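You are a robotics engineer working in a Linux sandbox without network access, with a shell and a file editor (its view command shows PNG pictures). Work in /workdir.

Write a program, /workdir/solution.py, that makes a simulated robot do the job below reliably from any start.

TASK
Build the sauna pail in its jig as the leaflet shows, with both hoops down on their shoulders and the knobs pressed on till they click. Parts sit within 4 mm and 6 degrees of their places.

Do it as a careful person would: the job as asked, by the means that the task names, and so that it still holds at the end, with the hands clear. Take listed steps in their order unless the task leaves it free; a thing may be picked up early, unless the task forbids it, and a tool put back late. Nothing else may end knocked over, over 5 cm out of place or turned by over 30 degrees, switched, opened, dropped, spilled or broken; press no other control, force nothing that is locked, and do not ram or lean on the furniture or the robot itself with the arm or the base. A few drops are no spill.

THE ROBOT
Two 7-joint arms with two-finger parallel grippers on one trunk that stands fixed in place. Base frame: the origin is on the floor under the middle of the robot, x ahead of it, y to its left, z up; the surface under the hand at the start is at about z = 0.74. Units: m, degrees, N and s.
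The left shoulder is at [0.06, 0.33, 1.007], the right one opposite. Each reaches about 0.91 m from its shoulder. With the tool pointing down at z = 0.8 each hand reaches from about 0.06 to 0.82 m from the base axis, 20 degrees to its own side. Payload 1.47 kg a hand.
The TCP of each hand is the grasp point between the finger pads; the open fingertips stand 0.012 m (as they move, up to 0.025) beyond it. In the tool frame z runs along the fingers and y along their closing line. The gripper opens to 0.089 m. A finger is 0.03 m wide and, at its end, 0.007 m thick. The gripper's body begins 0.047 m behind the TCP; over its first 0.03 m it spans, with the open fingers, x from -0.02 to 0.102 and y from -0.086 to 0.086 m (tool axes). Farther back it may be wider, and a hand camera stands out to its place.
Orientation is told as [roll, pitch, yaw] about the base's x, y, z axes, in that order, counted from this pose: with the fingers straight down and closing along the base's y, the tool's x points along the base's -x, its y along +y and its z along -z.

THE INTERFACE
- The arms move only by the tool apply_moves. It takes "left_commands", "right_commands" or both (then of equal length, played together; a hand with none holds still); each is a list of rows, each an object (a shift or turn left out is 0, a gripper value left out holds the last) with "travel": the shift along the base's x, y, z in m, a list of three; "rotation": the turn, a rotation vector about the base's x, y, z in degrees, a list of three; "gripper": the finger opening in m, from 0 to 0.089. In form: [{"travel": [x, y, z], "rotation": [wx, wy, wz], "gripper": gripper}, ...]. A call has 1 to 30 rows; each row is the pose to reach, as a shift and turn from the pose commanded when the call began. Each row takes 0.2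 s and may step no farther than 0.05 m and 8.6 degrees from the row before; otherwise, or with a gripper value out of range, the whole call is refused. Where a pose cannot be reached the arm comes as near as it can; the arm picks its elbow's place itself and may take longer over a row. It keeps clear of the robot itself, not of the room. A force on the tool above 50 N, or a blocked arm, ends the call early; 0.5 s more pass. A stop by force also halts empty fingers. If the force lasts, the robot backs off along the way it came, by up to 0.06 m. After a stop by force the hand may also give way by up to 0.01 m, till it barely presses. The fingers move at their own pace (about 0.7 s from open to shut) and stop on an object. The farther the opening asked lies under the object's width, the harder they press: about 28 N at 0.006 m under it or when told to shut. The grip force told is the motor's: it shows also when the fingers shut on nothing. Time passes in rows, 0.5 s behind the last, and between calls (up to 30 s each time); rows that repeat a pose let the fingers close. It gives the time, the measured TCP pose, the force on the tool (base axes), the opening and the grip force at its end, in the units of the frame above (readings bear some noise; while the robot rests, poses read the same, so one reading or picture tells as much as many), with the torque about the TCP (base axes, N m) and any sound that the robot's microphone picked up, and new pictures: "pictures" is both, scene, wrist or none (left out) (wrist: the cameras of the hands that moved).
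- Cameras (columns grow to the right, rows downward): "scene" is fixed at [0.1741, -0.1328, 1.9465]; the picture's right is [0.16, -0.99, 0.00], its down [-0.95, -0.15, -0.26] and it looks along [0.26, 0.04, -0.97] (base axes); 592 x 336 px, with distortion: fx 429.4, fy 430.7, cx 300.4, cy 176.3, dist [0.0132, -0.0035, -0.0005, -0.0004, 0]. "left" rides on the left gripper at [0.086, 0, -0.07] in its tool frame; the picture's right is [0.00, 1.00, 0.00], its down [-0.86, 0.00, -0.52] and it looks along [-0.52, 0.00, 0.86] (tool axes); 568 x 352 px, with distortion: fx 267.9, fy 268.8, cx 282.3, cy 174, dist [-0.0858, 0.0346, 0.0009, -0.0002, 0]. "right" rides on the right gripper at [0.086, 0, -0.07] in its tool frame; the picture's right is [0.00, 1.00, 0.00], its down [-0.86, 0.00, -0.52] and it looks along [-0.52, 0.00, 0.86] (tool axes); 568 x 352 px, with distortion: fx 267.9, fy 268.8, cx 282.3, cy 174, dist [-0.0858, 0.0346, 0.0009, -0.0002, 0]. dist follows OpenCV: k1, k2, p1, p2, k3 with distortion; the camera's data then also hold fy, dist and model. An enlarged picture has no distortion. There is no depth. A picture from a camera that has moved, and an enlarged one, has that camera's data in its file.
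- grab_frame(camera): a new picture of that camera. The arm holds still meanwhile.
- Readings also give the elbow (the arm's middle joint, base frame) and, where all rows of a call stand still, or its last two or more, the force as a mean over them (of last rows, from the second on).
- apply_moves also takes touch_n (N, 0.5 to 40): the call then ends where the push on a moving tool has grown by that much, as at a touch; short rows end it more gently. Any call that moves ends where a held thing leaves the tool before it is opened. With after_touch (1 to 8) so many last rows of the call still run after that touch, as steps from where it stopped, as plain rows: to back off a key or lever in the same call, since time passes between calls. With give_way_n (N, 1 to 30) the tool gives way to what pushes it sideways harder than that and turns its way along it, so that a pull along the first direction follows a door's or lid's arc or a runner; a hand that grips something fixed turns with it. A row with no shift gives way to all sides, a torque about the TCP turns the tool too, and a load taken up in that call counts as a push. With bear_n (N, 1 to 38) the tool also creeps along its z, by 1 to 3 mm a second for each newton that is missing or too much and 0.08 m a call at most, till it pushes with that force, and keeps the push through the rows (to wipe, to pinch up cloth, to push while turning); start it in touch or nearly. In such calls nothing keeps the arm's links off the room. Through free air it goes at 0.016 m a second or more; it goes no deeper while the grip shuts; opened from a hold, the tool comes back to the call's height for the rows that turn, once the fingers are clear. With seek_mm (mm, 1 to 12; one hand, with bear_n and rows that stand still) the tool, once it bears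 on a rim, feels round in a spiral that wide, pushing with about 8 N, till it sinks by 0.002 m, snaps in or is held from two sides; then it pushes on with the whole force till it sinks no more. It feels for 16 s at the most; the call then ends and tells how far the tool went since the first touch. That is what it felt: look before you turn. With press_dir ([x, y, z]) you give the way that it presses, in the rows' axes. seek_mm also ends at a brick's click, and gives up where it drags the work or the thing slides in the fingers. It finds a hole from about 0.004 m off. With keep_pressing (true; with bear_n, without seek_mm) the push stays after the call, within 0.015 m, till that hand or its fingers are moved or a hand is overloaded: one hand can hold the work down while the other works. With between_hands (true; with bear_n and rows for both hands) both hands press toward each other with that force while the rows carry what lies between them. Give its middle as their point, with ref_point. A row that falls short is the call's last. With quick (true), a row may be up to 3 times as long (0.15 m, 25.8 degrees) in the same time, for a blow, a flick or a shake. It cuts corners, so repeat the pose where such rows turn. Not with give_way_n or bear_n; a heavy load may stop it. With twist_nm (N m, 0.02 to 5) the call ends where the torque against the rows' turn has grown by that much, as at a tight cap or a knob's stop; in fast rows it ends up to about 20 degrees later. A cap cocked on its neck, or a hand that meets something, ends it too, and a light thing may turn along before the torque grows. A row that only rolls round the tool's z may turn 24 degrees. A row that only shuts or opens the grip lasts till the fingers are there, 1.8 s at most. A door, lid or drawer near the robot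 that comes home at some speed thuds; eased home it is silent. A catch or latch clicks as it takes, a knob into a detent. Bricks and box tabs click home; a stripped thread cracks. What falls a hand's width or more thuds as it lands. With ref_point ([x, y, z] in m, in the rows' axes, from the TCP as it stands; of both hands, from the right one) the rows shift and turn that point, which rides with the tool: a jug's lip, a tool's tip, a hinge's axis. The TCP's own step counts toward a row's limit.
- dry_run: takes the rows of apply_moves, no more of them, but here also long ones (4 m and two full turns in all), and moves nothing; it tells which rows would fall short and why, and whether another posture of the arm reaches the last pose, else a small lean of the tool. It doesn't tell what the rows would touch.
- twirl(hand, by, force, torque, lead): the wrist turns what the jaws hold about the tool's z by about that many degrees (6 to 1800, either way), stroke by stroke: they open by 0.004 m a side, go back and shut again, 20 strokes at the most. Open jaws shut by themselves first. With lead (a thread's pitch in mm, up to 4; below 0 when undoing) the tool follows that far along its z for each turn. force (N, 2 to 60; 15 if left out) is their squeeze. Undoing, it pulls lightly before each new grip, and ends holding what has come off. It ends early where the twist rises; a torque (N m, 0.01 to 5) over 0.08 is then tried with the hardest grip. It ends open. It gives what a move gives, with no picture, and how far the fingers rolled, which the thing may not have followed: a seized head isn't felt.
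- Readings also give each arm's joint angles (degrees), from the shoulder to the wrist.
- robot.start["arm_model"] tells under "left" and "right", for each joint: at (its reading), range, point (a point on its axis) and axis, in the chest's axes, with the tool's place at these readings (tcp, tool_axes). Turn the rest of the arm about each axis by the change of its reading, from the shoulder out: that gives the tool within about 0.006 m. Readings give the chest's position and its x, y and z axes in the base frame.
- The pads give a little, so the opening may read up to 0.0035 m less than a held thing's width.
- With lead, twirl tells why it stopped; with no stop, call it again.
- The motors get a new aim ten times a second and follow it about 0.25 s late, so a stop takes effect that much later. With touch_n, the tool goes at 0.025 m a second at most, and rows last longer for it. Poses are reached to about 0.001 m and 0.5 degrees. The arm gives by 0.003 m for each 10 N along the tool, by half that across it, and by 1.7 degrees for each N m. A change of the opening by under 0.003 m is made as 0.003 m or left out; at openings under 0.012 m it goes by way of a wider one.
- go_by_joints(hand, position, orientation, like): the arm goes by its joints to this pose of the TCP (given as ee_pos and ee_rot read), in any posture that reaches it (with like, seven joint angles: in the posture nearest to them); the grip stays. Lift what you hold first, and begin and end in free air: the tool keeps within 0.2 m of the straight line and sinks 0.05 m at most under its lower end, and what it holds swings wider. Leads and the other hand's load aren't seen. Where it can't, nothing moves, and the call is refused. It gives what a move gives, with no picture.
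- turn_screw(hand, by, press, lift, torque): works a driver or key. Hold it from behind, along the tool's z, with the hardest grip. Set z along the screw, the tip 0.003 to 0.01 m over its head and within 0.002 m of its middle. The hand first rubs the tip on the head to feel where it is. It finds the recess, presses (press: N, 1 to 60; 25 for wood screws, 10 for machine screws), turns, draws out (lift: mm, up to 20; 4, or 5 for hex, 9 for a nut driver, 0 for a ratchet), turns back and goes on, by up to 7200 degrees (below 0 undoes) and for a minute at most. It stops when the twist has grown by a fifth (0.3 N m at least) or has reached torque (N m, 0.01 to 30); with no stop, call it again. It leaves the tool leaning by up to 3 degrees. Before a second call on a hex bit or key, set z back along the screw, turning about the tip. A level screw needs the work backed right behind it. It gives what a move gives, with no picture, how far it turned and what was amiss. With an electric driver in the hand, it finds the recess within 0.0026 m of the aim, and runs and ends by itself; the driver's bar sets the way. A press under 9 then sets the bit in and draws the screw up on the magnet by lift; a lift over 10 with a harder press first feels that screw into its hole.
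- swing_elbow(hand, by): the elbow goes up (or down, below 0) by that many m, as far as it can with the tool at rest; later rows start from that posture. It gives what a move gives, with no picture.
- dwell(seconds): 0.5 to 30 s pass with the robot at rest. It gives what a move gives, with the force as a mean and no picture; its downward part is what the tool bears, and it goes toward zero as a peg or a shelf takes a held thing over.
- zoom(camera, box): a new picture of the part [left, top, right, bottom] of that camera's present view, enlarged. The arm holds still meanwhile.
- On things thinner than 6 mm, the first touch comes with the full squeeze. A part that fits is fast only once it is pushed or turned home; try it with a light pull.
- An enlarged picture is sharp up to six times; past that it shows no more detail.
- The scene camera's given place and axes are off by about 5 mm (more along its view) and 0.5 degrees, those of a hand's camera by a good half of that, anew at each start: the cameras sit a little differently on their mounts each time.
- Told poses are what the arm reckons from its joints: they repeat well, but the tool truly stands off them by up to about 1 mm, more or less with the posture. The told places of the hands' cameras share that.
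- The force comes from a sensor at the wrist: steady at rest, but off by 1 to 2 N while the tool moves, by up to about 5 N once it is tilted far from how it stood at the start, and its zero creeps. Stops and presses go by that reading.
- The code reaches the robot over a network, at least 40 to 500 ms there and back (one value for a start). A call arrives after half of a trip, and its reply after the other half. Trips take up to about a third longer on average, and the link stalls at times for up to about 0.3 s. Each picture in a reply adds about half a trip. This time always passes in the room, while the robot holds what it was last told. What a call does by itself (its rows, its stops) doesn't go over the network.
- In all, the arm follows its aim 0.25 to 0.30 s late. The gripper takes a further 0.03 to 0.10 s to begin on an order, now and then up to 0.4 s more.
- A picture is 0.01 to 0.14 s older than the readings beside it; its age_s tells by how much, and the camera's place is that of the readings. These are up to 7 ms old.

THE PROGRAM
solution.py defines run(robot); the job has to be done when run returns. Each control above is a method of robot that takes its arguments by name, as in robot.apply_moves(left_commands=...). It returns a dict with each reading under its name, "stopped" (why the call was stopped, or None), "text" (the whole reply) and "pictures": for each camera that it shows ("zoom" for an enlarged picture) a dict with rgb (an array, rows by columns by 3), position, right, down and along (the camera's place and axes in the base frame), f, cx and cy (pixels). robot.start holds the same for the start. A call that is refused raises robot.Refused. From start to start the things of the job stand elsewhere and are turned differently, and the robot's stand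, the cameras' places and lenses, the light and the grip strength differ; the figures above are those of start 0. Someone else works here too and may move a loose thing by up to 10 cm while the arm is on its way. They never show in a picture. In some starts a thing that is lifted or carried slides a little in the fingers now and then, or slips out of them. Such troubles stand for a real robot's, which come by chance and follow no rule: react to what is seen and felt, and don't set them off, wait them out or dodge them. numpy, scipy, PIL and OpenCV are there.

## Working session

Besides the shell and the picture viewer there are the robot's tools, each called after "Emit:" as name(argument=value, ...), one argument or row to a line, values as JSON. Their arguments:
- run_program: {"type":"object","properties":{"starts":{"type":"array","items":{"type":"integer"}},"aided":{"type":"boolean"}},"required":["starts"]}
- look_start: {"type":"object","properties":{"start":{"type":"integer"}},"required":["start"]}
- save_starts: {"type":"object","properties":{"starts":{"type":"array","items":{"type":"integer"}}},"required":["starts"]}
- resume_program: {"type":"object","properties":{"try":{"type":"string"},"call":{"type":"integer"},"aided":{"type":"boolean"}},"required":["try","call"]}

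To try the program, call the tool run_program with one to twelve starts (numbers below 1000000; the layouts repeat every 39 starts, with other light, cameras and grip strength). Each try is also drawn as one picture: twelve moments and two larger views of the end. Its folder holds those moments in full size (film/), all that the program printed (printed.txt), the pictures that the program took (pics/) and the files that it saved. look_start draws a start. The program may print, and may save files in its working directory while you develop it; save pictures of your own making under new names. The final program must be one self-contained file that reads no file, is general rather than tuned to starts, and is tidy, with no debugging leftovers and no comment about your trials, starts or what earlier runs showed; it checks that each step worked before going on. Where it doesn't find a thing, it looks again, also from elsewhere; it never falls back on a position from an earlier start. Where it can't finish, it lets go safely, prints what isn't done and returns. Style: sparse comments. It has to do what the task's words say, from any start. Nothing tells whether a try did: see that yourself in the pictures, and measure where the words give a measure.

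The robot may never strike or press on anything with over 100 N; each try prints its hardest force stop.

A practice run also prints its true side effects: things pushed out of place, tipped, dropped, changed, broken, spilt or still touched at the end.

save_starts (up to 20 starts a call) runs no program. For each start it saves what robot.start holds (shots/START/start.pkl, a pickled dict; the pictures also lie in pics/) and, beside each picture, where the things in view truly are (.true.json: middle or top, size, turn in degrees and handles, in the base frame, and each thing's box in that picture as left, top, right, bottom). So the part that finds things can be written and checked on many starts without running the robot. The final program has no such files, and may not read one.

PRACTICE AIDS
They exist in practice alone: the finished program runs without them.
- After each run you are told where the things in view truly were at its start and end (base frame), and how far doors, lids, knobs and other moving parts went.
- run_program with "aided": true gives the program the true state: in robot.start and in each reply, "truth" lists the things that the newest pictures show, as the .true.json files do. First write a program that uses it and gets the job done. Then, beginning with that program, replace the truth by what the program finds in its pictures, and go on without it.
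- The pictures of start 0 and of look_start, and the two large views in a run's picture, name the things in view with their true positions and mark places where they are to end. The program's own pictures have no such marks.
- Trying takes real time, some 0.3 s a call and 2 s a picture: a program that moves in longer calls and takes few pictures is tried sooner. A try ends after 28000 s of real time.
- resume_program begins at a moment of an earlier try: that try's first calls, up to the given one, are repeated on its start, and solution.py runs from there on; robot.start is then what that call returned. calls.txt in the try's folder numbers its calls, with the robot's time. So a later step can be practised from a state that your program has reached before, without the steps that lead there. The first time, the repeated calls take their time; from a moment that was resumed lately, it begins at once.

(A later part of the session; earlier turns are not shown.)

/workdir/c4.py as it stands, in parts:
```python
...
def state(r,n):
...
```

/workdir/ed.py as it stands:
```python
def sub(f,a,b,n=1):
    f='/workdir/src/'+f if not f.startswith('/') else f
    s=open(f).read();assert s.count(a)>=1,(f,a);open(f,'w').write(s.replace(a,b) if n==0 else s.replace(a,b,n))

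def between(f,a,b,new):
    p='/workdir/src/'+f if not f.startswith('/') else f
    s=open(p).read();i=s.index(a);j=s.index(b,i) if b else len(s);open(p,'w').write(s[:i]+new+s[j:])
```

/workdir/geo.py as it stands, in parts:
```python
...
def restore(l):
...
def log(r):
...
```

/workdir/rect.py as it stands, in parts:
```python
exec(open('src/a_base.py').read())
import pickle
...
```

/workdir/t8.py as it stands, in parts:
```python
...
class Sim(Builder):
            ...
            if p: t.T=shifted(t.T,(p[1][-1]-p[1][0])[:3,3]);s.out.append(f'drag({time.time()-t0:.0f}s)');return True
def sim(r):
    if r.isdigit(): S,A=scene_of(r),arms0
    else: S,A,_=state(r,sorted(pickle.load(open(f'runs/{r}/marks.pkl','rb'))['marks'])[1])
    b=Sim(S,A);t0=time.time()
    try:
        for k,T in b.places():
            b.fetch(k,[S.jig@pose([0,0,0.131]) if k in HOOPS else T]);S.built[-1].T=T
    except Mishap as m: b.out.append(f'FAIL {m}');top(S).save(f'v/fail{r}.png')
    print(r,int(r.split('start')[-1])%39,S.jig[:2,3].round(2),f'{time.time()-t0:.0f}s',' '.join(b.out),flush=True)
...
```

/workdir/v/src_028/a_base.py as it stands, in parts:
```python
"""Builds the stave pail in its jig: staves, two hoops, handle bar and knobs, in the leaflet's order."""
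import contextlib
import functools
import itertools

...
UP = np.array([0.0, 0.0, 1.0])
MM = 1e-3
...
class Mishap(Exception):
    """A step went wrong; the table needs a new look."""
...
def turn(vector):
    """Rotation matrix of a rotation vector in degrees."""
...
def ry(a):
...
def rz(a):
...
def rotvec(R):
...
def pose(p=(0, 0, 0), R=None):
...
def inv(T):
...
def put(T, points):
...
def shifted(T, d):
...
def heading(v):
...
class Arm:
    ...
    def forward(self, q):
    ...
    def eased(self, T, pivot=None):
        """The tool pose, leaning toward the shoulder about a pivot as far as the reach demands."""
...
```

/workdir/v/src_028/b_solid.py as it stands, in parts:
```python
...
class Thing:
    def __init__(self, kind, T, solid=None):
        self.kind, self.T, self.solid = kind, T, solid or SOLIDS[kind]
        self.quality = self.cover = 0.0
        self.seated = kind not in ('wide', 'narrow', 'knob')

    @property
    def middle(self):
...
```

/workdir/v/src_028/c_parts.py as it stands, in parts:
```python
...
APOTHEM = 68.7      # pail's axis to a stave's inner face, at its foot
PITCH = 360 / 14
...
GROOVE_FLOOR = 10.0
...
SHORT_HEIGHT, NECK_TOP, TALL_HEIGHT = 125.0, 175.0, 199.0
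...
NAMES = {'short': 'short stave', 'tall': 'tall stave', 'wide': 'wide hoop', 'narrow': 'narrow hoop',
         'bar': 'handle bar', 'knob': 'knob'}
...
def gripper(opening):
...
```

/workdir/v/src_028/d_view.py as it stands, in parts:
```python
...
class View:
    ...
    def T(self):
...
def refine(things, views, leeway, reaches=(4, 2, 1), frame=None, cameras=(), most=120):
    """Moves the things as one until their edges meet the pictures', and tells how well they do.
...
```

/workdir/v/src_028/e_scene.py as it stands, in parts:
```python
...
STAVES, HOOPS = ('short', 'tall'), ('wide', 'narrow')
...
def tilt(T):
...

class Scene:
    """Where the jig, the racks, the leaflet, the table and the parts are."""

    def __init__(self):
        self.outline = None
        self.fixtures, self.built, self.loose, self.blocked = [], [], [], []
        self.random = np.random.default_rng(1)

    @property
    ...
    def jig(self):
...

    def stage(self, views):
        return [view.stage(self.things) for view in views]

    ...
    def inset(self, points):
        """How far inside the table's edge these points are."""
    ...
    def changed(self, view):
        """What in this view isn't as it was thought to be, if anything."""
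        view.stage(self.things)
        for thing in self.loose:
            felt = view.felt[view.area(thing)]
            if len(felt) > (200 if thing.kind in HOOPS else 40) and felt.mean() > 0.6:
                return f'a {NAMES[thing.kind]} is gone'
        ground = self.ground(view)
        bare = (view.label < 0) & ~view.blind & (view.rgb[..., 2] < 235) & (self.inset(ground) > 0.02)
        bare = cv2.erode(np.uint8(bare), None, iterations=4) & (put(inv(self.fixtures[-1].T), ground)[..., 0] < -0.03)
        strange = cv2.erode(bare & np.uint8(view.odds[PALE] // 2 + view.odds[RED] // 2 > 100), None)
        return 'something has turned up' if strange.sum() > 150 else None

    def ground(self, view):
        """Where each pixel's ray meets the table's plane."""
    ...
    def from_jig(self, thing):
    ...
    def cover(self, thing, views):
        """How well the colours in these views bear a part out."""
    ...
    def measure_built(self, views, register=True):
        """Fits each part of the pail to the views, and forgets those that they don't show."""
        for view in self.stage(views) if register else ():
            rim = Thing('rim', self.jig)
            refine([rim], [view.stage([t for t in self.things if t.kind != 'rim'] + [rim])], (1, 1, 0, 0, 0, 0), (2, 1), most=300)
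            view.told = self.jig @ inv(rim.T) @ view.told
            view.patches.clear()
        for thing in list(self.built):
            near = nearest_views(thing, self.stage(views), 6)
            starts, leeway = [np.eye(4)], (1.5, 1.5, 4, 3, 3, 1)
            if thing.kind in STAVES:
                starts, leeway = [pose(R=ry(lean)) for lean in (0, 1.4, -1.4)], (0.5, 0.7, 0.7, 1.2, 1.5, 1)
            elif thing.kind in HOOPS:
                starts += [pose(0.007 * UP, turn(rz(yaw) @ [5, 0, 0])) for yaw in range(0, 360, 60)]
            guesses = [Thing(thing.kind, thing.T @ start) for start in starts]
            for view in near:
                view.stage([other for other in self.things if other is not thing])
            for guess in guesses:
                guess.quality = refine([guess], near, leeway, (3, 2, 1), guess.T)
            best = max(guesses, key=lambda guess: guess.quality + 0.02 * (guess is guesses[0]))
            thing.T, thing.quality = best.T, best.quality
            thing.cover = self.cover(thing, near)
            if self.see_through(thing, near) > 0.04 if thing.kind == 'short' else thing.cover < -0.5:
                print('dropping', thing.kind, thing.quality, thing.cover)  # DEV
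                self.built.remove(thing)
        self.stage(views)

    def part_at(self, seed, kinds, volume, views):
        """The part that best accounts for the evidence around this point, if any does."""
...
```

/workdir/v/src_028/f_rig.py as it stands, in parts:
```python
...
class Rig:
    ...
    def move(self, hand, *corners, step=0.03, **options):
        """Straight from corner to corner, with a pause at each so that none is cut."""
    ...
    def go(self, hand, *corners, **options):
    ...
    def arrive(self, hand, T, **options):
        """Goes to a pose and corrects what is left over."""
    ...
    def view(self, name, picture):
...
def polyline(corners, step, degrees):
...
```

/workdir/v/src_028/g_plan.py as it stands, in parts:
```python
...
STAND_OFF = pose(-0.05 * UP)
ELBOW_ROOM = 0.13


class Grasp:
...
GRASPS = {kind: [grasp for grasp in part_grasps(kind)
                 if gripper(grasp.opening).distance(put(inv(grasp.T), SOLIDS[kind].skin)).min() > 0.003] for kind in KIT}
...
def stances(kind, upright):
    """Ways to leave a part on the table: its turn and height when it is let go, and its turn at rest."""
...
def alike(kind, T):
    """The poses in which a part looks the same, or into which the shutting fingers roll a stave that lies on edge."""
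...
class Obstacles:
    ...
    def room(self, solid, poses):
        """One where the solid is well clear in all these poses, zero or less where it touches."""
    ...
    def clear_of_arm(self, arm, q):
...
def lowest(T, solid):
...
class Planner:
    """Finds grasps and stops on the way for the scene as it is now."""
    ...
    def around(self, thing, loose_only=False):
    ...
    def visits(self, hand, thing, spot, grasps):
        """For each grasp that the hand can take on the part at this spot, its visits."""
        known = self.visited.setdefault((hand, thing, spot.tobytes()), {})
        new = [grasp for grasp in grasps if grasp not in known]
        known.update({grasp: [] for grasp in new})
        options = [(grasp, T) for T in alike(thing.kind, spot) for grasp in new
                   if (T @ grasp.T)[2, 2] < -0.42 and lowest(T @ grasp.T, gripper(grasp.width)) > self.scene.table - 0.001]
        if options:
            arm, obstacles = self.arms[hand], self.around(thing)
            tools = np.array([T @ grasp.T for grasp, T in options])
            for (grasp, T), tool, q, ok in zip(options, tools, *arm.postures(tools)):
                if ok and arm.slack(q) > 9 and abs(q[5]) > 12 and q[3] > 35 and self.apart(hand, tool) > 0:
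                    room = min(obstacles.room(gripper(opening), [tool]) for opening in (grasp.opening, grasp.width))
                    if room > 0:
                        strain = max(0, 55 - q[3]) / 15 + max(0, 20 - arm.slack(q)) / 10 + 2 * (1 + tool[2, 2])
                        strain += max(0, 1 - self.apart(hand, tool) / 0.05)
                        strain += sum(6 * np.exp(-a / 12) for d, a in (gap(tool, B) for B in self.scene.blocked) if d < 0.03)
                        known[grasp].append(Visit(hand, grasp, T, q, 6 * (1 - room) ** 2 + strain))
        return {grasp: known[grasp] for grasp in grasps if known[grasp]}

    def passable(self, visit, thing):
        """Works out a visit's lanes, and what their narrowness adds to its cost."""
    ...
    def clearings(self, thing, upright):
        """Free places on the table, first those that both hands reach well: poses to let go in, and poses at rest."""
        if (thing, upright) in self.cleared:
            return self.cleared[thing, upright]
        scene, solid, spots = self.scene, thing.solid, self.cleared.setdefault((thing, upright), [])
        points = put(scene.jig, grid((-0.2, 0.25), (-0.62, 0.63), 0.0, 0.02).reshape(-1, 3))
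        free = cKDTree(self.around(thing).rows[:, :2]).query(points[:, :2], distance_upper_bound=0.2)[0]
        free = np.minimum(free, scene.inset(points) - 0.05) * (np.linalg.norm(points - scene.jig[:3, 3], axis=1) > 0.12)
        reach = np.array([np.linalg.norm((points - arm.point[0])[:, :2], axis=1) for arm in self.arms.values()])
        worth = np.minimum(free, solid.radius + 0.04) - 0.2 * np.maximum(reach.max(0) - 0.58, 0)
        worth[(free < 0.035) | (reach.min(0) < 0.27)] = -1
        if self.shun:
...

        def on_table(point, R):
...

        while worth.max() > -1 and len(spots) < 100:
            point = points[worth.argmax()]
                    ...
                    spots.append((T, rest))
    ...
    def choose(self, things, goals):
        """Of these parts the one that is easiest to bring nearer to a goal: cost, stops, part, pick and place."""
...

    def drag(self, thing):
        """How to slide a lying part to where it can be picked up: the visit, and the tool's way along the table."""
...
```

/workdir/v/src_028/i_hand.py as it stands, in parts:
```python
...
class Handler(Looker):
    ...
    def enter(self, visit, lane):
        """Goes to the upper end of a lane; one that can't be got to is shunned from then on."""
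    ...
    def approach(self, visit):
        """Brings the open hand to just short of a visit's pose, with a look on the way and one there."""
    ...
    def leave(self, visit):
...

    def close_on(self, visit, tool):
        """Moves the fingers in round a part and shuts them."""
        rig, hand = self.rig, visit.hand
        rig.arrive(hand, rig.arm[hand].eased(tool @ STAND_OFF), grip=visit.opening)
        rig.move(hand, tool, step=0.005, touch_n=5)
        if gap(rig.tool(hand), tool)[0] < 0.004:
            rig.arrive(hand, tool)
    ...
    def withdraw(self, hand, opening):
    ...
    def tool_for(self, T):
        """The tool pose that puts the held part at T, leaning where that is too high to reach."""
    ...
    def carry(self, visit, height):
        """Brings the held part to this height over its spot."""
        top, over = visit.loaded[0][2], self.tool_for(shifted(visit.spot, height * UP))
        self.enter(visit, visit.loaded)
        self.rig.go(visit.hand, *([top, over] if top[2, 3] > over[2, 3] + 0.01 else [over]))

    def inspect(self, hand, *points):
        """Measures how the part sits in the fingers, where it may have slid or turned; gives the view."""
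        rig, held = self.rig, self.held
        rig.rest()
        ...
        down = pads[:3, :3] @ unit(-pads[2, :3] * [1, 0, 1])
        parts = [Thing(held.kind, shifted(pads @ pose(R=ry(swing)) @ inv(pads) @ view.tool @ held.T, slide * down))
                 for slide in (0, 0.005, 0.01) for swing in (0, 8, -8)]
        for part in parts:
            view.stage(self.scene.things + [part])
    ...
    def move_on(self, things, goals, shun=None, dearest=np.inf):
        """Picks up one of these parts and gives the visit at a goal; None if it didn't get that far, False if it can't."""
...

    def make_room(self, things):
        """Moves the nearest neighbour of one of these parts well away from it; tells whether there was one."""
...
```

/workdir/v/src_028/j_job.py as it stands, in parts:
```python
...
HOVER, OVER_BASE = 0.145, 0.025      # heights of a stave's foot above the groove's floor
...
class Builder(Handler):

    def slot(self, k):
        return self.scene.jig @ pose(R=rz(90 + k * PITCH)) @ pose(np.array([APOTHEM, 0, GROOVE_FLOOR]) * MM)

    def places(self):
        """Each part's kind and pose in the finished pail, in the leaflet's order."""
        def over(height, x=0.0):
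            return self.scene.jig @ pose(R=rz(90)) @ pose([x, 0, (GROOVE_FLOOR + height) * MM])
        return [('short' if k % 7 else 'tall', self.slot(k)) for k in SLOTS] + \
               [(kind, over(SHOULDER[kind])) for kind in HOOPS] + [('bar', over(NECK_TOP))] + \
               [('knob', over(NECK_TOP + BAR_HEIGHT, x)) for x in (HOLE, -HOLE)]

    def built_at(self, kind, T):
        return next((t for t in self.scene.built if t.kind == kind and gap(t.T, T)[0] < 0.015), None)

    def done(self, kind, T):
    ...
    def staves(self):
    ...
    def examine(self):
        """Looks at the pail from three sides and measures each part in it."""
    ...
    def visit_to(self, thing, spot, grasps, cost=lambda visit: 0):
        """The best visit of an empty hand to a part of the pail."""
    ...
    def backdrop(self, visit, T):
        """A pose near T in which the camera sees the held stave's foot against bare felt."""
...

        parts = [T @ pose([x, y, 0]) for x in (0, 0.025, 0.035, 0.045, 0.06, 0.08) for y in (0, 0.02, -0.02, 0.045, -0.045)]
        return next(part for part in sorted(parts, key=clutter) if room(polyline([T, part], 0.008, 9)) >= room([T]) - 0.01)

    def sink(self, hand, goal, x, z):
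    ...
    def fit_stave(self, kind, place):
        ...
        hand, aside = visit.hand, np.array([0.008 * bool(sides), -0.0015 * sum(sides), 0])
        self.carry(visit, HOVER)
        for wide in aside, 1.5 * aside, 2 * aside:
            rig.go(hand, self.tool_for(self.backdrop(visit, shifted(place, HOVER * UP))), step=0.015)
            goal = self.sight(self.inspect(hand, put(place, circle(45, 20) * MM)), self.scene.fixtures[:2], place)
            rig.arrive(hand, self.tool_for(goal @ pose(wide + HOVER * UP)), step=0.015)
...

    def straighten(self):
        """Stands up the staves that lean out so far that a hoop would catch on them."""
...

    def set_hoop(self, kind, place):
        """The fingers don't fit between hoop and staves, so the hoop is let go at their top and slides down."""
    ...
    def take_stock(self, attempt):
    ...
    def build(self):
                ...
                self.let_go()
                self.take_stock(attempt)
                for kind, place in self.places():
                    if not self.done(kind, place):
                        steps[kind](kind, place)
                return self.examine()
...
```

View /workdir/v/a.png

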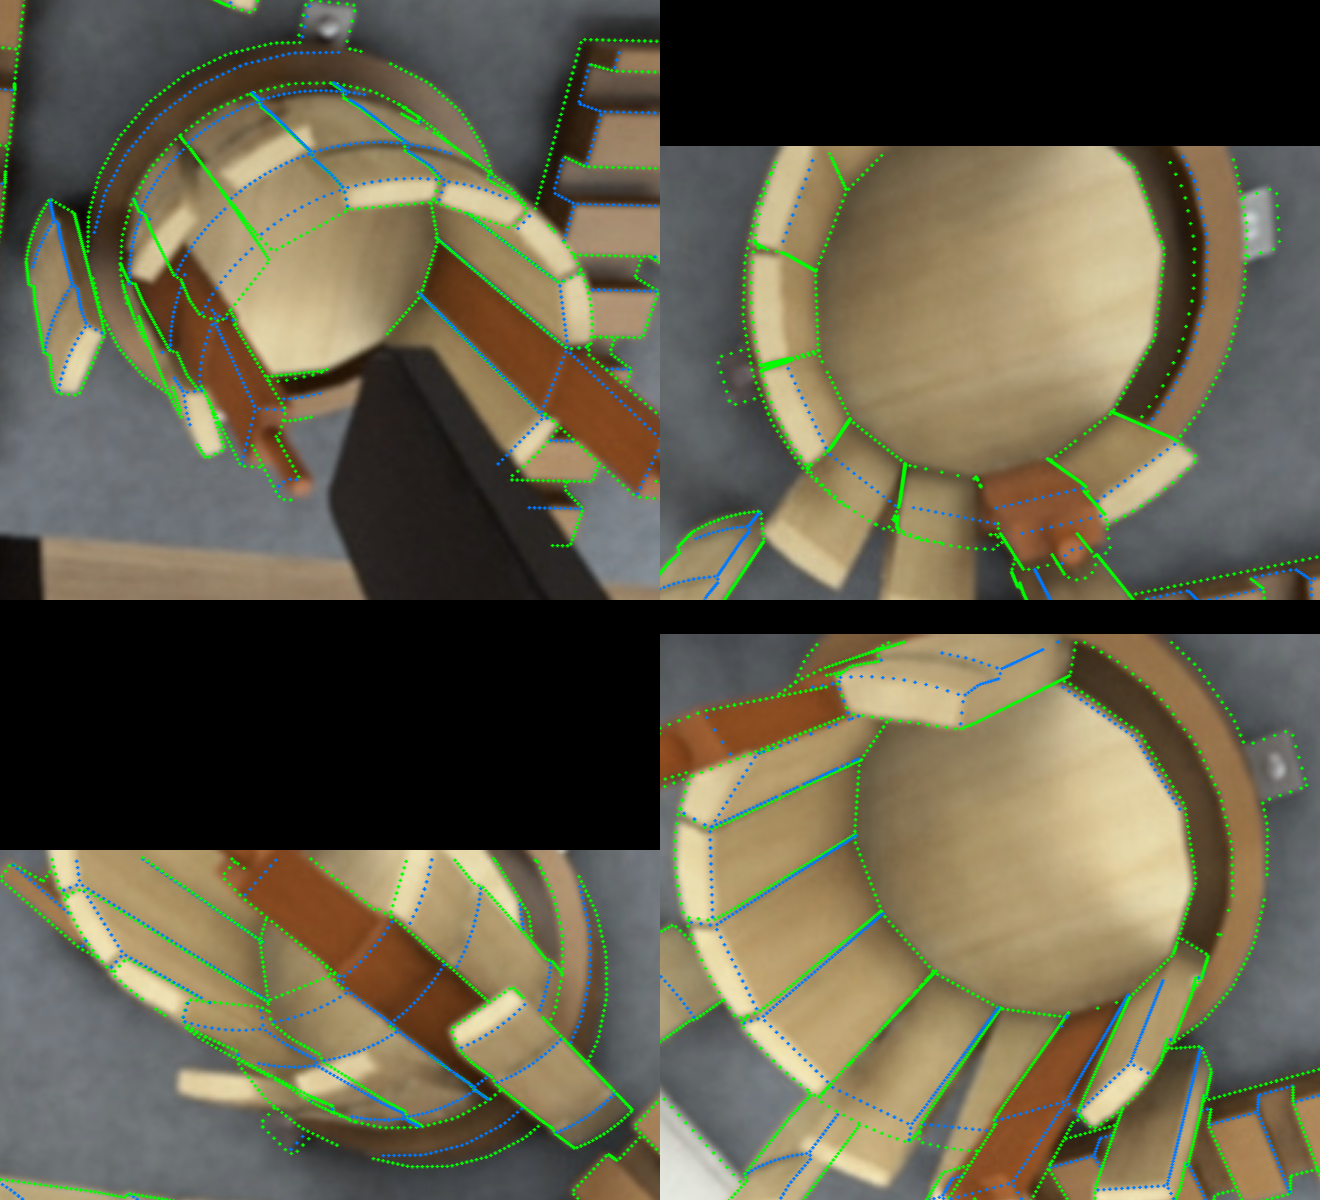

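```bash
cd /workdir && cat > e1.py <<'E'
from ed import sub,between
sub('a_base.py','import contextlib\n','import contextlib\nimport copy\n')
# scene
sub('e_scene.py','''        self.fixtures, self.built, self.loose, self.blocked = [], [], [], []
''','''        self.fixtures, self.built, self.loose = [], [], []
        self.blocked, self.noticed = [], []
''')
sub('e_scene.py','''    def stage(self, views):
        return''','''    def slot(self, k):
        return self.jig @ pose(R=rz(90 + k * PITCH)) @ pose(np.array([APOTHEM, 0, GROOVE_FLOOR]) * MM)

    def slot_of(self, stave):
        return self.slot(round((heading(put(inv(self.jig), stave.T[:3, 3])) - 90) / PITCH))

    def variant(self, loose, built=None):
        """The scene as it would be with other parts."""
        scene = copy.copy(self)
        scene.loose, scene.built = loose, built or self.built
        return scene

    def stage(self, views):
        return''')
sub('e_scene.py','''        return 'something has turned up' if strange.sum() > 150 else None
''','''        spots = ground[strange > 0]
        if self.noticed:
            spots = spots[cKDTree(self.noticed).query(spots)[0] > 0.02]
        if len(spots) > 150:
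            self.noticed += list(spots[::10])
            return 'something has turned up'
''')
between('e_scene.py','''            starts, leeway = [np.eye(4)], (1.5, 1.5, 4, 3, 3, 1)''','''            thing.cover = self.cover(thing, near)
            if self.see''','''            for view in near:
                view.stage([other for other in self.things if other is not thing])
            if thing.kind in STAVES:
                leeway, pivot = (0.5, 0.7, 0.7, 1.2, 1.5, 1), self.slot_of(thing) @ pose(0.012 * UP)
                starts = [pivot @ pose(R=ry(lean)) @ pose(-0.012 * UP) for lean in (0, 1.4, -1.4, -3.5, *np.arange(4, 19, 2))]
                best = best_fit(thing.kind, starts[:3], near, leeway)
                if best.quality < 0.25:
                    best = best_fit(thing.kind, [best.T] + starts[3:], near, (1.5, 1, 1, 2, 2, 2), 0.08)
            else:
                cocked = [pose(0.007 * UP, turn(rz(yaw) @ [5, 0, 0])) for yaw in range(0, 360, 60) if thing.kind in HOOPS]
                best = best_fit(thing.kind, [thing.T] + [thing.T @ T for T in cocked], near, (1.5, 1.5, 4, 3, 3, 1))
            thing.T, thing.quality = best.T, best.quality
''')
sub('e_scene.py','''class Scene:''','''def best_fit(kind, starts, views, leeway, favour=0.02):
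    """The best of the fits from these poses, with some favour for the first."""
    guesses = [Thing(kind, T) for T in starts]
    for guess in guesses:
        guess.quality = refine([guess], views, leeway, (3, 2, 1), guess.T)
    return max(guesses, key=lambda guess: guess.quality + favour * (guess is guesses[0]))


class Scene:''')
between('j_job.py','    def slot(self, k):','    def places(self):','')
sub('j_job.py','self.slot(k))','self.scene.slot(k))')
E
python e1.py && OMP_NUM_THREADS=1 python t15.py
```

```text
0:q0.34 [-7.1 -0.6 -1.2] 7:q0.42 [-0.2  0.9 -0.3] 13:q0.34 [30.5  1.4 -0.8] 8:q0.38 [ 0.3  0.1 -0.2] 12:q0.38 [28.6 -1.1 -1.3] 9:q0.22 [ 0.8 -1.1 -0.3] 11:q0.27 [ 1.1  0.4 -0.3] 10:q0.25 [ 0.2  0.  -0.7] 1:q0.40 [ 0.4  0.7 -0.2] 6:q0.39 [ 1.   1.1 -0.1]
3.4400675296783447
0:q0.38 [-7.  -0.7 -0.6] 7:q0.39 [ 0.5  1.1 -0.4] 13:q0.30 [30.4  2.3 -0.9] 8:q0.33 [ 0.8  0.8 -0.4] 12:q0.40 [28.5 -1.1 -0.7] 9:q0.26 [ 0.4 -1.7 -0.3] 11:q0.31 [ 0.6  0.  -0.6] 10:q0.23 [-0.4 -1.4 -0.3] 1:q0.34 [ 0.4  0.6 -0.8] 6:q0.33 [ 1.2  1.2 -0.4]
3.26212215423584
0:q0.45 [-6.9 -0.8 -0.9] 7:q0.41 [ 0.1  0.6 -0.2] 13:q0.36 [30.1  1.7 -0.8] 8:q0.35 [ 0.5 -0.2  0.2] 12:q0.40 [28.4 -0.8 -0.8] 9:q0.28 [ 0.4 -1.7 -0.1] 11:q0.29 [ 0.8  0.3 -0.7] 10:q0.26 [-0.2 -1.3 -0.4] 1:q0.41 [ 0.8  0.7 -0.3] 6:q0.38 [1.1 1.1 0.6]
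3.2212557792663574
truth 0:[-6. -0.  1.] 7:[ 0.  2. -1.] 13:[14.  2.  1.] 8:[1. 1. 0.] 12:[13. -1.  1.] 9:[ 1.  1. -1.] 11:[ 1.  1. -0.] 10:[1. 1. 0.] 1:[1. 0. 1.] 6:[1. 2. 0.]
```

```bash
cd /workdir && cat > e2.py <<'E'
from ed import sub,between
between('i_hand.py','    def make_room(self, things):',None,'''    def make_room(self, things, goals):
        """Frees one of these parts, or moves a part that is in its way; tells whether something could be done."""
        if self.drag(things):
            return True
        for thing in things:
            others = Planner(self.rig.arm, self.scene).in_the_way(thing, goals)
            print('in the way of', thing.kind, [(t.kind, t.middle.round(2).tolist()) for t in others])  # DEV
            if others and (self.move_on(others, [], thing) is None or self.drag(others)):
                return True
        return False

    def rescue(self):
        """Sees to a fallen stave that the growing pail would shut in; tells whether it did."""
        scene = self.scene
        fallen = [thing for thing in scene.loose if thing.kind in STAVES and tilt(thing.T) > 20]
        ring = [Thing('short' if k % 7 else 'tall', scene.slot(k)) for k in range(14)]
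        later = Planner(self.rig.arm, scene.variant(fallen + [t for t in scene.loose if t.kind not in STAVES], ring))
        choices = [later.choose([thing], []) for thing in fallen]
        lost = [thing for thing, choice in zip(fallen, choices) if not choice]
        awkward = [thing for thing, choice in zip(fallen, choices) if not choice or choice[3].cost > 2]
        if awkward and self.move_on(awkward, [], dearest=20) is None:
            return True
        return bool(lost) and (self.move_on(lost, []) is None or self.make_room(lost, []))

    def fetch(self, kind, goals):
        """Gets a part of this kind into a hand that can fit it, and gives that hand's visit at a goal.

        What lies across the jig goes first.
        """
        scene = self.scene
        for _ in range(30):
            things, aims = [thing for thing in scene.loose if thing.kind == kind], goals
            across = [thing for thing in scene.loose if scene.from_jig(thing) < 0.092]
            if not things:
                raise Mishap(f'no {NAMES[kind]} is in sight')
            if across:
                things, aims = across, goals if len(across) == 1 and across[0] in things else []
            elif self.rescue():
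                continue
            place = self.move_on(things, aims)
            if place:
                return place
            if place is False and not self.make_room(things, aims):
                break
        raise Mishap(f'no way was found to bring a {NAMES[kind]} to the jig')
''')
sub('g_plan.py','''    def drag(self, thing):''','''    def in_the_way(self, thing, goals):
        """The loose parts without which this one could be taken, or at least slid."""
        def among(things):
            return Planner(self.arms, self.scene.variant(things))

        others = sorted((t for t in self.scene.loose if t is not thing), key=lambda t: -np.linalg.norm(t.middle - thing.middle))
        for free in (lambda kept: among(kept).choose([thing], goals), lambda kept: among(kept).drag(thing)):
            kept = [thing]
            if free(kept):
                for other in others:
                    kept += [other] if free(kept + [other]) else []
                return [other for other in others if other not in kept]
        return []

    def drag(self, thing):''')
sub('g_plan.py','''                if not (yaw and upright and thing.kind in (*HOOPS, 'knob')) and scene.inset(put(T, solid.corners)).min() > 0.01 \\
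                        and self.around(thing).room(solid, [T, rest]) >= 1:
                    spots.append((T, rest))
''','''                poses = [T, rest] + [rest @ fall for fall in TOPPLING if upright and thing.kind in STAVES]
                if not (yaw and upright and thing.kind in (*HOOPS, 'knob')) \\
                        and scene.inset(put(poses[-1], solid.corners)).min() > 0.01 and self.around(thing).room(solid, poses) >= 1:
                    spots.append((T, rest))
''')
sub('g_plan.py','''ELBOW_ROOM = 0.13
''','''ELBOW_ROOM = 0.13
TOPPLING = [pose(R=ry(-lean)) for lean in (20, 40, 60, 75)]       # a stave falls inward if it falls
''')
sub('i_hand.py','''    def close_on(self, visit, tool):
        """Moves the fingers in round a part and shuts them."""
        rig, hand = self.rig, visit.hand
        rig.arrive(hand, rig.arm[hand].eased(tool @ STAND_OFF), grip=visit.opening)
        rig.move(hand, tool, step=0.005, touch_n=5)
''','''    def close_on(self, visit, *way):
        """Moves the fingers in round a part and shuts them."""
        rig, hand, tool = self.rig, visit.hand, way[-1]
        rig.arrive(hand, rig.arm[hand].eased(way[0] @ STAND_OFF), grip=visit.opening)
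        rig.move(hand, *way, step=0.005, touch_n=5)
''')
sub('i_hand.py','''        parts = [Thing(held.kind, shifted(pads @ pose(R=ry(swing)) @ inv(pads) @ view.tool @ held.T, slide * down))
                 for slide in (0, 0.005, 0.01) for swing in (0, 8, -8)]
''','''        parts = [Thing(held.kind, shifted(pads @ pose(R=ry(swing)) @ inv(pads) @ view.tool @ held.T, slide * down))
                 for slide in (0, 0.005, 0.01) for swing in (0, 8, -8, 15, -15, 22, -22)]
''')
between('j_job.py','    def straighten(self):','    def set_hoop(','''    def leaning(self, limit):
        """The staves whose tops stand out by more than this, after those that lean well in."""
        def out(stave):
            return put(inv(self.scene.slot_of(stave)) @ stave.T, min(2 * stave.solid.middle[2], NECK_TOP * MM) * UP)[0]
        return sorted((stave for stave in self.staves() if not -0.004 < out(stave) < limit), key=out)

    def straighten(self):
        """Stands up the staves that lean so far that a hoop would catch on them."""
        for _ in range(3):
            self.examine()
            leaning = self.leaning(0.0016)
            for stave in leaning:
                print('straighten', stave.kind)  # DEV
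                T = self.scene.slot_of(stave)
                visit = self.visit_to(stave, T, [grasp for grasp in GRASPS[stave.kind] if grasp.final])
                tool, pads = T @ pose(R=ry(-0.3)) @ visit.grasp.T, put(visit.grasp.T, 0.02 * UP)
                self.approach(visit)
                self.close_on(visit, shifted(tool, put(stave.T, pads) - put(T, pads)), tool)
                self.withdraw(visit.hand, visit.grasp.opening)
                self.leave(visit)
                stave.T = T
            if not leaning:
                return

''')
sub('j_job.py','''                self.take_stock(attempt)
''','''                self.take_stock(attempt)
                if self.leaning(0.004):
                    self.straighten()
''')
sub('j_job.py','''        parts = [T @ pose([x, y, 0]) for x in (0, 0.025, 0.035, 0.045, 0.06, 0.08) for y in (0, 0.02, -0.02, 0.045, -0.045)]
        return next(part for part in sorted(parts, key=clutter) if room(polyline([T, part], 0.008, 9)) >= room([T]) - 0.01)
''','''        parts = [T @ pose([x, y, 0]) for x in (0.025, 0.035, 0.045, 0.06, 0.08, 0.11, 0.14) for y in (0, 0.02, -0.02, 0.045, -0.045)]
        return next((part for part in sorted(parts, key=clutter) if room(polyline([T, part], 0.008, 9)) >= room([T]) - 0.01), T)
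''')
sub('j_job.py','''        self.carry(visit, HOVER)
        for wide in aside, 1.5 * aside, 2 * aside:
            rig.go(hand, self.tool_for(self.backdrop(visit, shifted(place, HOVER * UP))), step=0.015)
''','''        self.enter(visit, visit.loaded)
        outside = self.backdrop(visit, place @ pose(aside + HOVER * UP))
        rig.go(hand, self.tool_for(shifted(outside, 0.09 * UP)))
        for wide in aside, 1.5 * aside, 2 * aside:
            rig.go(hand, self.tool_for(outside), step=0.015)
''')
E
python e2.py && sed -i 's/^def sim(r):/import io\ndef sim(r):/; s/^            b.fetch(k,\(.*\));S.built\[-1\].T=T/            with contextlib.redirect_stdout(io.StringIO()): b.fetch(k,\1)\n            S.built[-1].T=T/' t8.py && ls v/scene*.pkl | wc -l && export OMP_NUM_THREADS=1 && (timeout 560 python t8.py 028_start211 028_start196 0 2 5 10 11 12 13 17 > v/o1.txt 2>&1 & timeout 560 python t8.py 18 23 24 25 26 27 30 32 33 36 38 > v/o2.txt 2>&1; wait; cat v/o1.txt v/o2.txt)
```

```text
10
028_start211 16 [0.58 0.02] 415s no(0s) no(0s) no(0s) no(0s) no(0s) no(0s) no(0s) no(0s) FAIL no way was found to bring a tall stave to the jig
028_start196 1 [ 0.48 -0.13] 67s t0:1l/t82/g40,41/1,0/1s s13:2l/t90/g20,20/0,0/4s s13:1l/t90/g45,45/1,1/1s
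Traceback (most recent call last):
  File "/workdir/t8.py", line 36, in <module>
    for s in sys.argv[1:]: sim(s)
                           ~~~^^^
  File "/workdir/t8.py", line 26, in sim
    if r.isdigit(): S,A=scene_of(r),arms0
                        ~~~~~~~~^^^
  File "/workdir/t8.py", line 3, in scene_of
    fx,lo,out,off=pickle.load(open(f'v/scene{s}.pkl','rb'));S=Scene();S.outline=out
                              ~~~~^^^^^^^^^^^^^^^^^^^^^^^^
FileNotFoundError: [Errno 2] No such file or directory: 'v/scene0.pkl'
Traceback (most recent call last):
  File "/workdir/t8.py", line 36, in <module>
    for s in sys.argv[1:]: sim(s)
                           ~~~^^^
  File "/workdir/t8.py", line 26, in sim
    if r.isdigit(): S,A=scene_of(r),arms0
                        ~~~~~~~~^^^
  File "/workdir/t8.py", line 3, in scene_of
    fx,lo,out,off=pickle.load(open(f'v/scene{s}.pkl','rb'));S=Scene();S.outline=out
                              ~~~~^^^^^^^^^^^^^^^^^^^^^^^^
FileNotFoundError: [Errno 2] No such file or directory: 'v/scene18.pkl'
```

```bash
cd /workdir && ls v/scene*.pkl runs | tr '\n' ' '; cat > c10.py <<'E'
from c7 import *
r='028_start211'
S,A,_=state(r,85)
t=[t for t in S.loose if t.kind=='tall' and tilt(t.T)>20][0]
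S=S.variant([t])
P=Planner(A,S)
for g,vs in P.visits('left',t,t.T,GRASPS['tall']).items():
    for v in vs:
        _,j,_=A['left'].forward(v.q)
        print(round(180-tilt(v.tool)),g.T[2,3].round(3),P.passable(v,t),bool(v.empty),bool(v.loaded),P.around(t).clear_of_arm(A['left'],v.q),j[0,[3,4,6]].round(2).tolist())
E
OMP_NUM_THREADS=1 python c10.py
```

```text
v/scene1.pkl v/scene12.pkl v/scene13.pkl v/scene16.pkl v/scene25.pkl v/scene27.pkl v/scene32.pkl v/scene33.pkl v/scene4.pkl v/scene5.pkl  runs: 002_start1 004_start3 005_start3 006_start3 007_start3 008_start1 008_start16 008_start27 008_start5 009_start1 009_start12 009_start13 009_start16 009_start25 009_start27 009_start32 009_start33 009_start4 009_start5 010_start3 011_start3 011_start6 012_start3 013_start3 014_start3 015_start3 016_start3 017_start3 018_start3 019_start3 020_start3 021_start43 021_start45 021_start46 021_start47 021_start48 021_start53 022_start54 022_start58 022_start59 022_start60 022_start61 022_start82 022_start86 022_start92 023_start117 023_start118 023_start119 023_start122 023_start127 023_start128 023_start129 023_start130 023_start133 023_start134 023_start135 023_start140 024_start156 024_start167 024_start173 024_start179 024_start180 024_start182 024_start186 025_start180 026_start173 027_start173 028_start196 028_start207 028_start211 028_start218 028_start220 028_start221 028_start225 
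```

```bash
cd /workdir && cat >> c10.py <<'E'
why(S,A,t,t.T);print(t.T.round(4),lowest(t.T,t.solid))
S,A,_=state(r,257);t=[t for t in S.loose if t.kind=='tall' and tilt(t.T)>20][0];np.set_printoptions(precision=4);print(t.T.round(4),lowest(t.T,t.solid))
E
OMP_NUM_THREADS=1 python c10.py
```

```text
left tilt 36 w 36 z 50 [ 60.  35. 101.] low -1.3 apart 0.472 {'leaflet5': 0.13} True True True
left tilt 36 w 36 z 50 [ 60.  35. -79.] low -1.3 apart 0.472 {'leaflet5': 0.13} True True True
left tilt 36 w 34 z 84 [ 46.  39. 109.] low 0.2 apart 0.469 {'leaflet5': -0.09} False False False
left tilt 36 w 34 z 84 [ 46.  39. -71.] low 0.2 apart 0.469 {'leaflet5': -0.09} False False False
left tilt 16 w 36 z 39 [ 35.  57. 129.] low -1.3 apart 0.47 {'leaflet5': 0.29} True True True
left tilt 36 w 36 z 26 [67. 34. 96.] low -1.1 apart 0.474 {'leaflet5': 0.42} True True True
left tilt 16 w 36 z 39 [ 35.  57. -51.] low -1.3 apart 0.47 {'leaflet5': 0.29} True True True
left tilt 36 w 36 z 26 [ 67.  34. -84.] low -1.1 apart 0.474 {'leaflet5': 0.42} True True True
left tilt 16 w 38 z 7 [ 55.  48. 125.] low -2.0 apart 0.474 {'leaflet5': 0.52} True True True
left tilt 36 w 38 z -6 [75. 33. 90.] low -1.8 apart 0.458 {'leaflet5': 0.74} True True True
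left tilt 16 w 38 z 7 [ 55.  48. -55.] low -2.0 apart 0.474 {'leaflet5': 0.52} True True True
left tilt 36 w 38 z -6 [ 75.  33. -90.] low -1.8 apart 0.458 {'leaflet5': 0.74} True True True
[[ 0.03  0.94  0.33  0.73]
 [ 0.08  0.32 -0.94  0.  ]
 [-1.    0.05 -0.07  0.76]
 [ 0.    0.    0.    1.  ]] 0.7384682259329997
[[-0.0275  0.945   0.3259  0.7322]
 [ 0.0653  0.327  -0.9428  0.0006]
 [-0.9975 -0.0046 -0.0707  0.7571]
 [ 0.      0.      0.      1.    ]] 0.7385257772215584
```

```bash
cd /workdir && python - <<'E'
from ed import sub
sub('g_plan.py','''        options = [(grasp, T) for T in alike(thing.kind, spot) for grasp in new
                   if (T @ grasp.T)[2, 2] < -0.42 and lowest(T @ grasp.T, gripper(grasp.width)) > self.scene.table - 0.001]
''','''        floor = self.scene.table - (0.003 if spot is thing.T else 0.001)
        options = [(grasp, T) for T in alike(thing.kind, spot) for grasp in new
                   if (T @ grasp.T)[2, 2] < -0.42 and lowest(T @ grasp.T, gripper(grasp.width)) > floor]
''')
E
export OMP_NUM_THREADS=1; (timeout 560 python t8.py 028_start211 16 27 32 33 13 028_start218 028_start221 028_start225  > v/o1.txt 2>&1 & timeout 560 python t8.py 024_start156 024_start167 024_start173 024_start179 024_start180 024_start182 024_start186 028_start207 028_start220 > v/o2.txt 2>&1; wait; cat v/o1.txt v/o2.txt)
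```

```text
024_start156 0 [ 0.53 -0.08] 20s s13:1l/t80/g38,41/0,0/1s
024_start167 11 [ 0.53 -0.03] 23s s13:1l/t88/g46,41/1,0/1s
024_start173 17 [ 0.58 -0.03] 52s s13:2r/t94/g16,16/0,0/3s s13:1r/t94/g51,43/1,1/1s
024_start179 23 [ 0.48 -0.18] 177s no(0s) s0:1Rl/t0/g2,3/0,0/1s no(0s) drag(6s) s12:1r/t0/g32,32/0,0/2s s13:2l/t88/g2,2/0,0/3s s13:1l/t88/g46,41/1,0/1s
024_start180 24 [ 0.48 -0.08] 16s s13:1l/t90/g58,32/1,0/1s
024_start182 26 [ 0.58 -0.13] 80s s11:1r/t0/g15,14/0,0/1s s12:1r/t90/g48,42/1,1/1s s13:2r/t88/g19,18/0,0/5s s13:1r/t88/g46,41/1,0/1s
024_start186 30 [0.43 0.02] 79s no(0s) drag(3s) s12:1l/t0/g30,29/0,0/1s s13:2r/t88/g22,22/0,0/4s s13:1r/t88/g46,41/1,0/1s
028_start207 12 [ 0.43 -0.13] 41s s12:1r/t88/g34,53/0,1/1s s13:1r/t78/g34,53/1,1/1s
028_start220 25 [ 0.48 -0.13] 28s no(0s) drag(7s) t1:2r/t83/g32,18/1,0/4s t1:1l/t88/g46,41/1,0/2s
```

```bash
cd /workdir && cat > c11.py <<'E'
from t8 import *
r=sys.argv[1]
S,A,_=state(r,85);b=Sim(S,A);t0=time.time()
class L(list):
    def append(s,x): print(f'{time.time()-t0:.0f}',x,flush=True)
b.out=L()
for k,T in b.places():
    b.fetch(k,[S.jig@pose([0,0,0.131]) if k in HOOPS else T]);S.built[-1].T=T;print('built',len(S.built),flush=True)
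E
OMP_NUM_THREADS=1 timeout 200 python -u c11.py 028_start211
```

```text
6 no(1s)
in the way of short [('tall', [0.76, -0.09, 0.74])]
71 no(1s)
in the way of tall [('narrow', [0.71, -0.31, 0.75]), ('short', [0.75, 0.09, 0.8]), ('short', [0.73, -0.11, 0.75])]
92 n0:1Rr/t0/g0,0/0,0/1s
98 no(1s)
in the way of short [('tall', [0.76, -0.09, 0.74])]
159 no(1s)
in the way of tall [('narrow', [0.62, -0.32, 0.75]), ('short', [0.75, 0.09, 0.8]), ('short', [0.73, -0.11, 0.75])]
180 n0:1Rr/t0/g0,0/0,0/1s
186 no(1s)
```

```bash
cd /workdir && python - <<'E'
from ed import sub
sub('g_plan.py','''        while worth.max() > -1 and len(spots) < 100:''','''        while worth.max() > -1 and len(spots) < 100 * len(stances(thing.kind, upright)):''')
E
OMP_NUM_THREADS=1 timeout 400 python -u c11.py 028_start211
```

```text
6 t0:2l/t94/g16,16/3,0/2s
built 1
23 t1:1r/t94/g51,43/1,1/1s
built 2
built 3
built 4
built 5
built 6
built 7
built 8
built 9
88 s9:1r/t0/g20,20/0,0/2s
built 10
101 s10:1r/t88/g34,53/1,1/2s
built 11
113 s11:1l/t88/g46,41/1,0/1s
built 12
125 s12:1l/t88/g46,41/1,0/2s
built 13
138 s13:2r/t88/g2,2/0,0/5s
141 s13:1r/t88/g46,41/1,0/2s
built 14
built 15
built 16
built 17
built 18
built 19
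```

```bash
cd /workdir && python - <<'E'
from ed import sub
sub('i_hand.py','''        choices = [later.choose([thing], []) for thing in fallen]
        lost = [thing for thing, choice in zip(fallen, choices) if not choice]
        awkward = [thing for thing, choice in zip(fallen, choices) if not choice or choice[3].cost > 2]
''','''        for thing in fallen:
            if thing.later_cost is None:
                choice = later.choose([thing], [])
                thing.later_cost = choice[3].cost if choice else np.inf
        awkward, lost = ([thing for thing in fallen if thing.later_cost >= cost] for cost in (2, np.inf))
''')
sub('b_solid.py','''        self.quality = self.cover = 0.0
''','''        self.quality = self.cover = 0.0
        self.later_cost = None
''')
E
head -30 t12.py t13.py t14.py; cat x1.py
```

```text
==> t12.py <==
exec(open('geo.py').read())
D=pickle.load(open('runs/021_start43/marks.pkl','rb'))
st=D['marks'][759]
def T(p,r): return pose(p,Rotation.from_euler('xyz',r,degrees=True).as_matrix()@DOWN)
for k,P,q,c in st['built'][:2]:
    peg=put(P,np.array([PEG_X,0,TALL_HEIGHT])*MM);print(peg.round(4))
    if peg[1]<-0.05:
        for t,w in ((T([0.5567,-0.1465,0.8668],[1.5,10.1,-171.2]),0.0258),(T([0.5556,-0.1471,0.8755],[1.4,9.9,-170.6]),0.011),(T([0.5555,-0.147,0.8774],[1.3,5.6,-168.9]),0.0258)):
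            print((put(inv(t),peg)/MM).round(1), (gripper(w).distance(put(inv(t),Thing('tall',P).skin())).min()/MM).round(1))
            print((put(inv(t),put(P,SOLIDS['tall'].pieces[5][1]))/MM).round(1).tolist())

==> t13.py <==
exec(open('geo.py').read())
D=pickle.load(open('runs/021_start47/marks.pkl','rb'))
st=D['marks'][682]
print(st['fixtures'][0][1][:3,3],[(k,T[:3,3].round(3)) for k,T,q,c in st['fixtures'][3:]+st['loose']])

==> t14.py <==
exec(open('geo.py').read())
# in-hand and placed quality with and without a shade-tolerant layer
import copy
for r in ('021_start43','021_start45','021_start53'):
    L=log(r);out=[]
    for l in L:
        if l['state'] and l['state']['held'] and l['state']['held'][0][0]=='short':
            row=[]
            for k in (0,0.5,0.8):
                S,v,h=restore(l);o=v.odds.copy();o[PALE]=np.minimum(255,o[PALE]+k*o[BROWN]).astype(np.uint8);v.odds=o
                p=Thing(h.kind,v.tool@h.T);v.stage(S.things+[p]);pads=v.tool@pose(0.016*UP)
                q=refine([p],[v],(2, 0.5, 2, 1, 3, 1), (3, 2, 1, 0.6), pads, most=200)
                if k==0: T0=p.T
                w=Thing(h.kind,pads@pose([0.009,0,0.007],ry(15))@inv(pads)@v.tool@h.T);v.stage(S.things+[w])
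                qw=refine([w],[v],(1, 0.5, 1, 1, 1, 1), (1, 0.6), pads, most=200)
                row+=[q,qw,gap(T0,p.T)[0]/MM]
            out.append(row)
    print(r);print(np.round(out,2))

RESUME=('024_start173',177)
def MAIN(b):
    S,rig=b.scene,b.rig
    import random
    for kind,n in (('tall',4),('short',4)):
        for i in range(n):
            t=[t for t in S.loose if t.kind==kind][-1]
            if tilt(t.T)<10:
                P=Planner(rig.arm,S);c=P.clearings(t,False);random.shuffle(c)
                ws=[(w[0],j,w) for j,(sp,_) in enumerate(c[:25]) for w in [P.transfer(t,t.T,sp,GRASPS[kind])] if w and (abs(sp[2,1])>0.9)==(i==1)]
                _,a,p=min(ws)[2];print('lay',kind,p.spot[2,:2].round(1))
                if not b.pick(t,a): continue
                t=b.set_down(p);t.quality=0.4;S.loose.append(t);b.leave(p)
            for _ in range(2):
                if t in S.loose: b.move_on([t],[])
            t=S.loose[-1];T0=t.T;rig.rest();v=rig.picture(b.origin.hand);S.recheck(t,[v]);b.note('stood',v.stage(S.things))
            print('STOOD',round(t.quality,2),round(t.cover,2),np.round(gap(T0,t.T),4))
```

```bash
cd /workdir && cat > t16.py <<'E'
from c4 import *
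import io
class R:
    def __init__(s,v): s.v=v
    def rest(s): pass
    def picture(s,*a): return s.v
    def tool(s,h): return s.v.tool
def insp(l,swing=0):
    S,v,h=restore(l);b=Builder.__new__(Builder);b.scene=S;b.rig=R(v);b.held=h;b.note=lambda *a:0
    P=pose(0.016*UP);T0=h.T;h.T=P@pose(R=ry(swing))@inv(P)@h.T
    o=io.StringIO()
    with contextlib.redirect_stdout(o):
        try: b.inspect('x')
        except Mishap: pass
    d=inv(P)@h.T@inv(T0)@P
    return np.r_[d[:3,3]/MM,rotvec(d[:3,:3])],float(o.getvalue().split()[1])
for r in sys.argv[1:]:
    n=bad=0
    for l in log(r):
        if l.get('state') and l['state']['held']:
            a,q=insp(l);n+=1;sw=(13,-13,18,-18)[n%4];c,q2=insp(l,sw)
            if abs(a[4])>2 or abs(a[4]-c[4])>1: print(r,l['n'],l['state']['held'][0][0],q,a.round(1),'|',sw,q2,c.round(1),flush=True)
    print(r,n,flush=True)
E
export OMP_NUM_THREADS=1; (timeout 560 python t16.py 028_start221 028_start207 028_start218 > v/o1.txt 2>&1 & timeout 560 python t16.py 028_start220 028_start225 028_start196 028_start211 > v/o2.txt 2>&1; wait; cat v/o1.txt v/o2.txt)
```

```text
028_start221 168 short 0.34 [ 0.3 -0.1  1.6 -0.1  0.1 -0. ] | -18 0.36 [ 1.3 -0.2  0.4 -0.3 -1.9  0.1]
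028_start221 379 short 0.44 [  0.2   0.1  -2.2  -1.1 -18.6  -0.5] | 18 0.32 [ 0.   0.2  0.9 -0.6 -3.4  0.7]
028_start221 388 short 0.42 [ -0.2  -0.1  -2.9  -0.6 -17.4  -0.8] | -18 0.41 [  1.3   0.   -1.7  -0.5 -18.3  -0.5]
028_start221 397 short 0.36 [  2.1   0.1   4.4  -0.  -13.   -1.1] | 13 0.38 [  0.1  -0.   -0.8   0.1 -10.9  -0.8]
028_start221 13
028_start207 25
028_start218 352 short 0.46 [-0.1 -0.4 -0.7  0.2 -0.1  0.1] | -13 0.47 [ 1.6 -0.3 -1.4  0.4 -1.2  0.2]
028_start218 25
028_start220 420 short 0.59 [-1.5  0.3  0.6 -0.2  0.1  0.4] | 13 0.6 [-1.   0.3  5.  -0.3 -1.2  0.1]
028_start220 763 wide 0.54 [-0.4 -0.5  4.5 -3.3  2.  -0.1] | -13 0.6 [-0.5 -0.5  4.6 -3.3  1.8 -0.2]
028_start220 25
028_start225 416 short 0.42 [-0.6 -0.1  0.9  0.3 -0.  -0.7] | -18 0.53 [ -1.7  -0.2  -0.8   0.1 -39.7  -0.6]
028_start225 827 knob 0.3 [-1.1 -0.2 -0.4  0.1 -0.4  0. ] | -13 0.3 [-1.3 -0.3 -0.1 -0.  -2.2  0. ]
028_start225 25
028_start196 16
028_start211 103 short 0.78 [-0.7  0.1  5.8  0.  20.2 -0.2] | -13 0.56 [-1.8  0.1  1.8 -0.1  0.  -0.2]
028_start211 4
```

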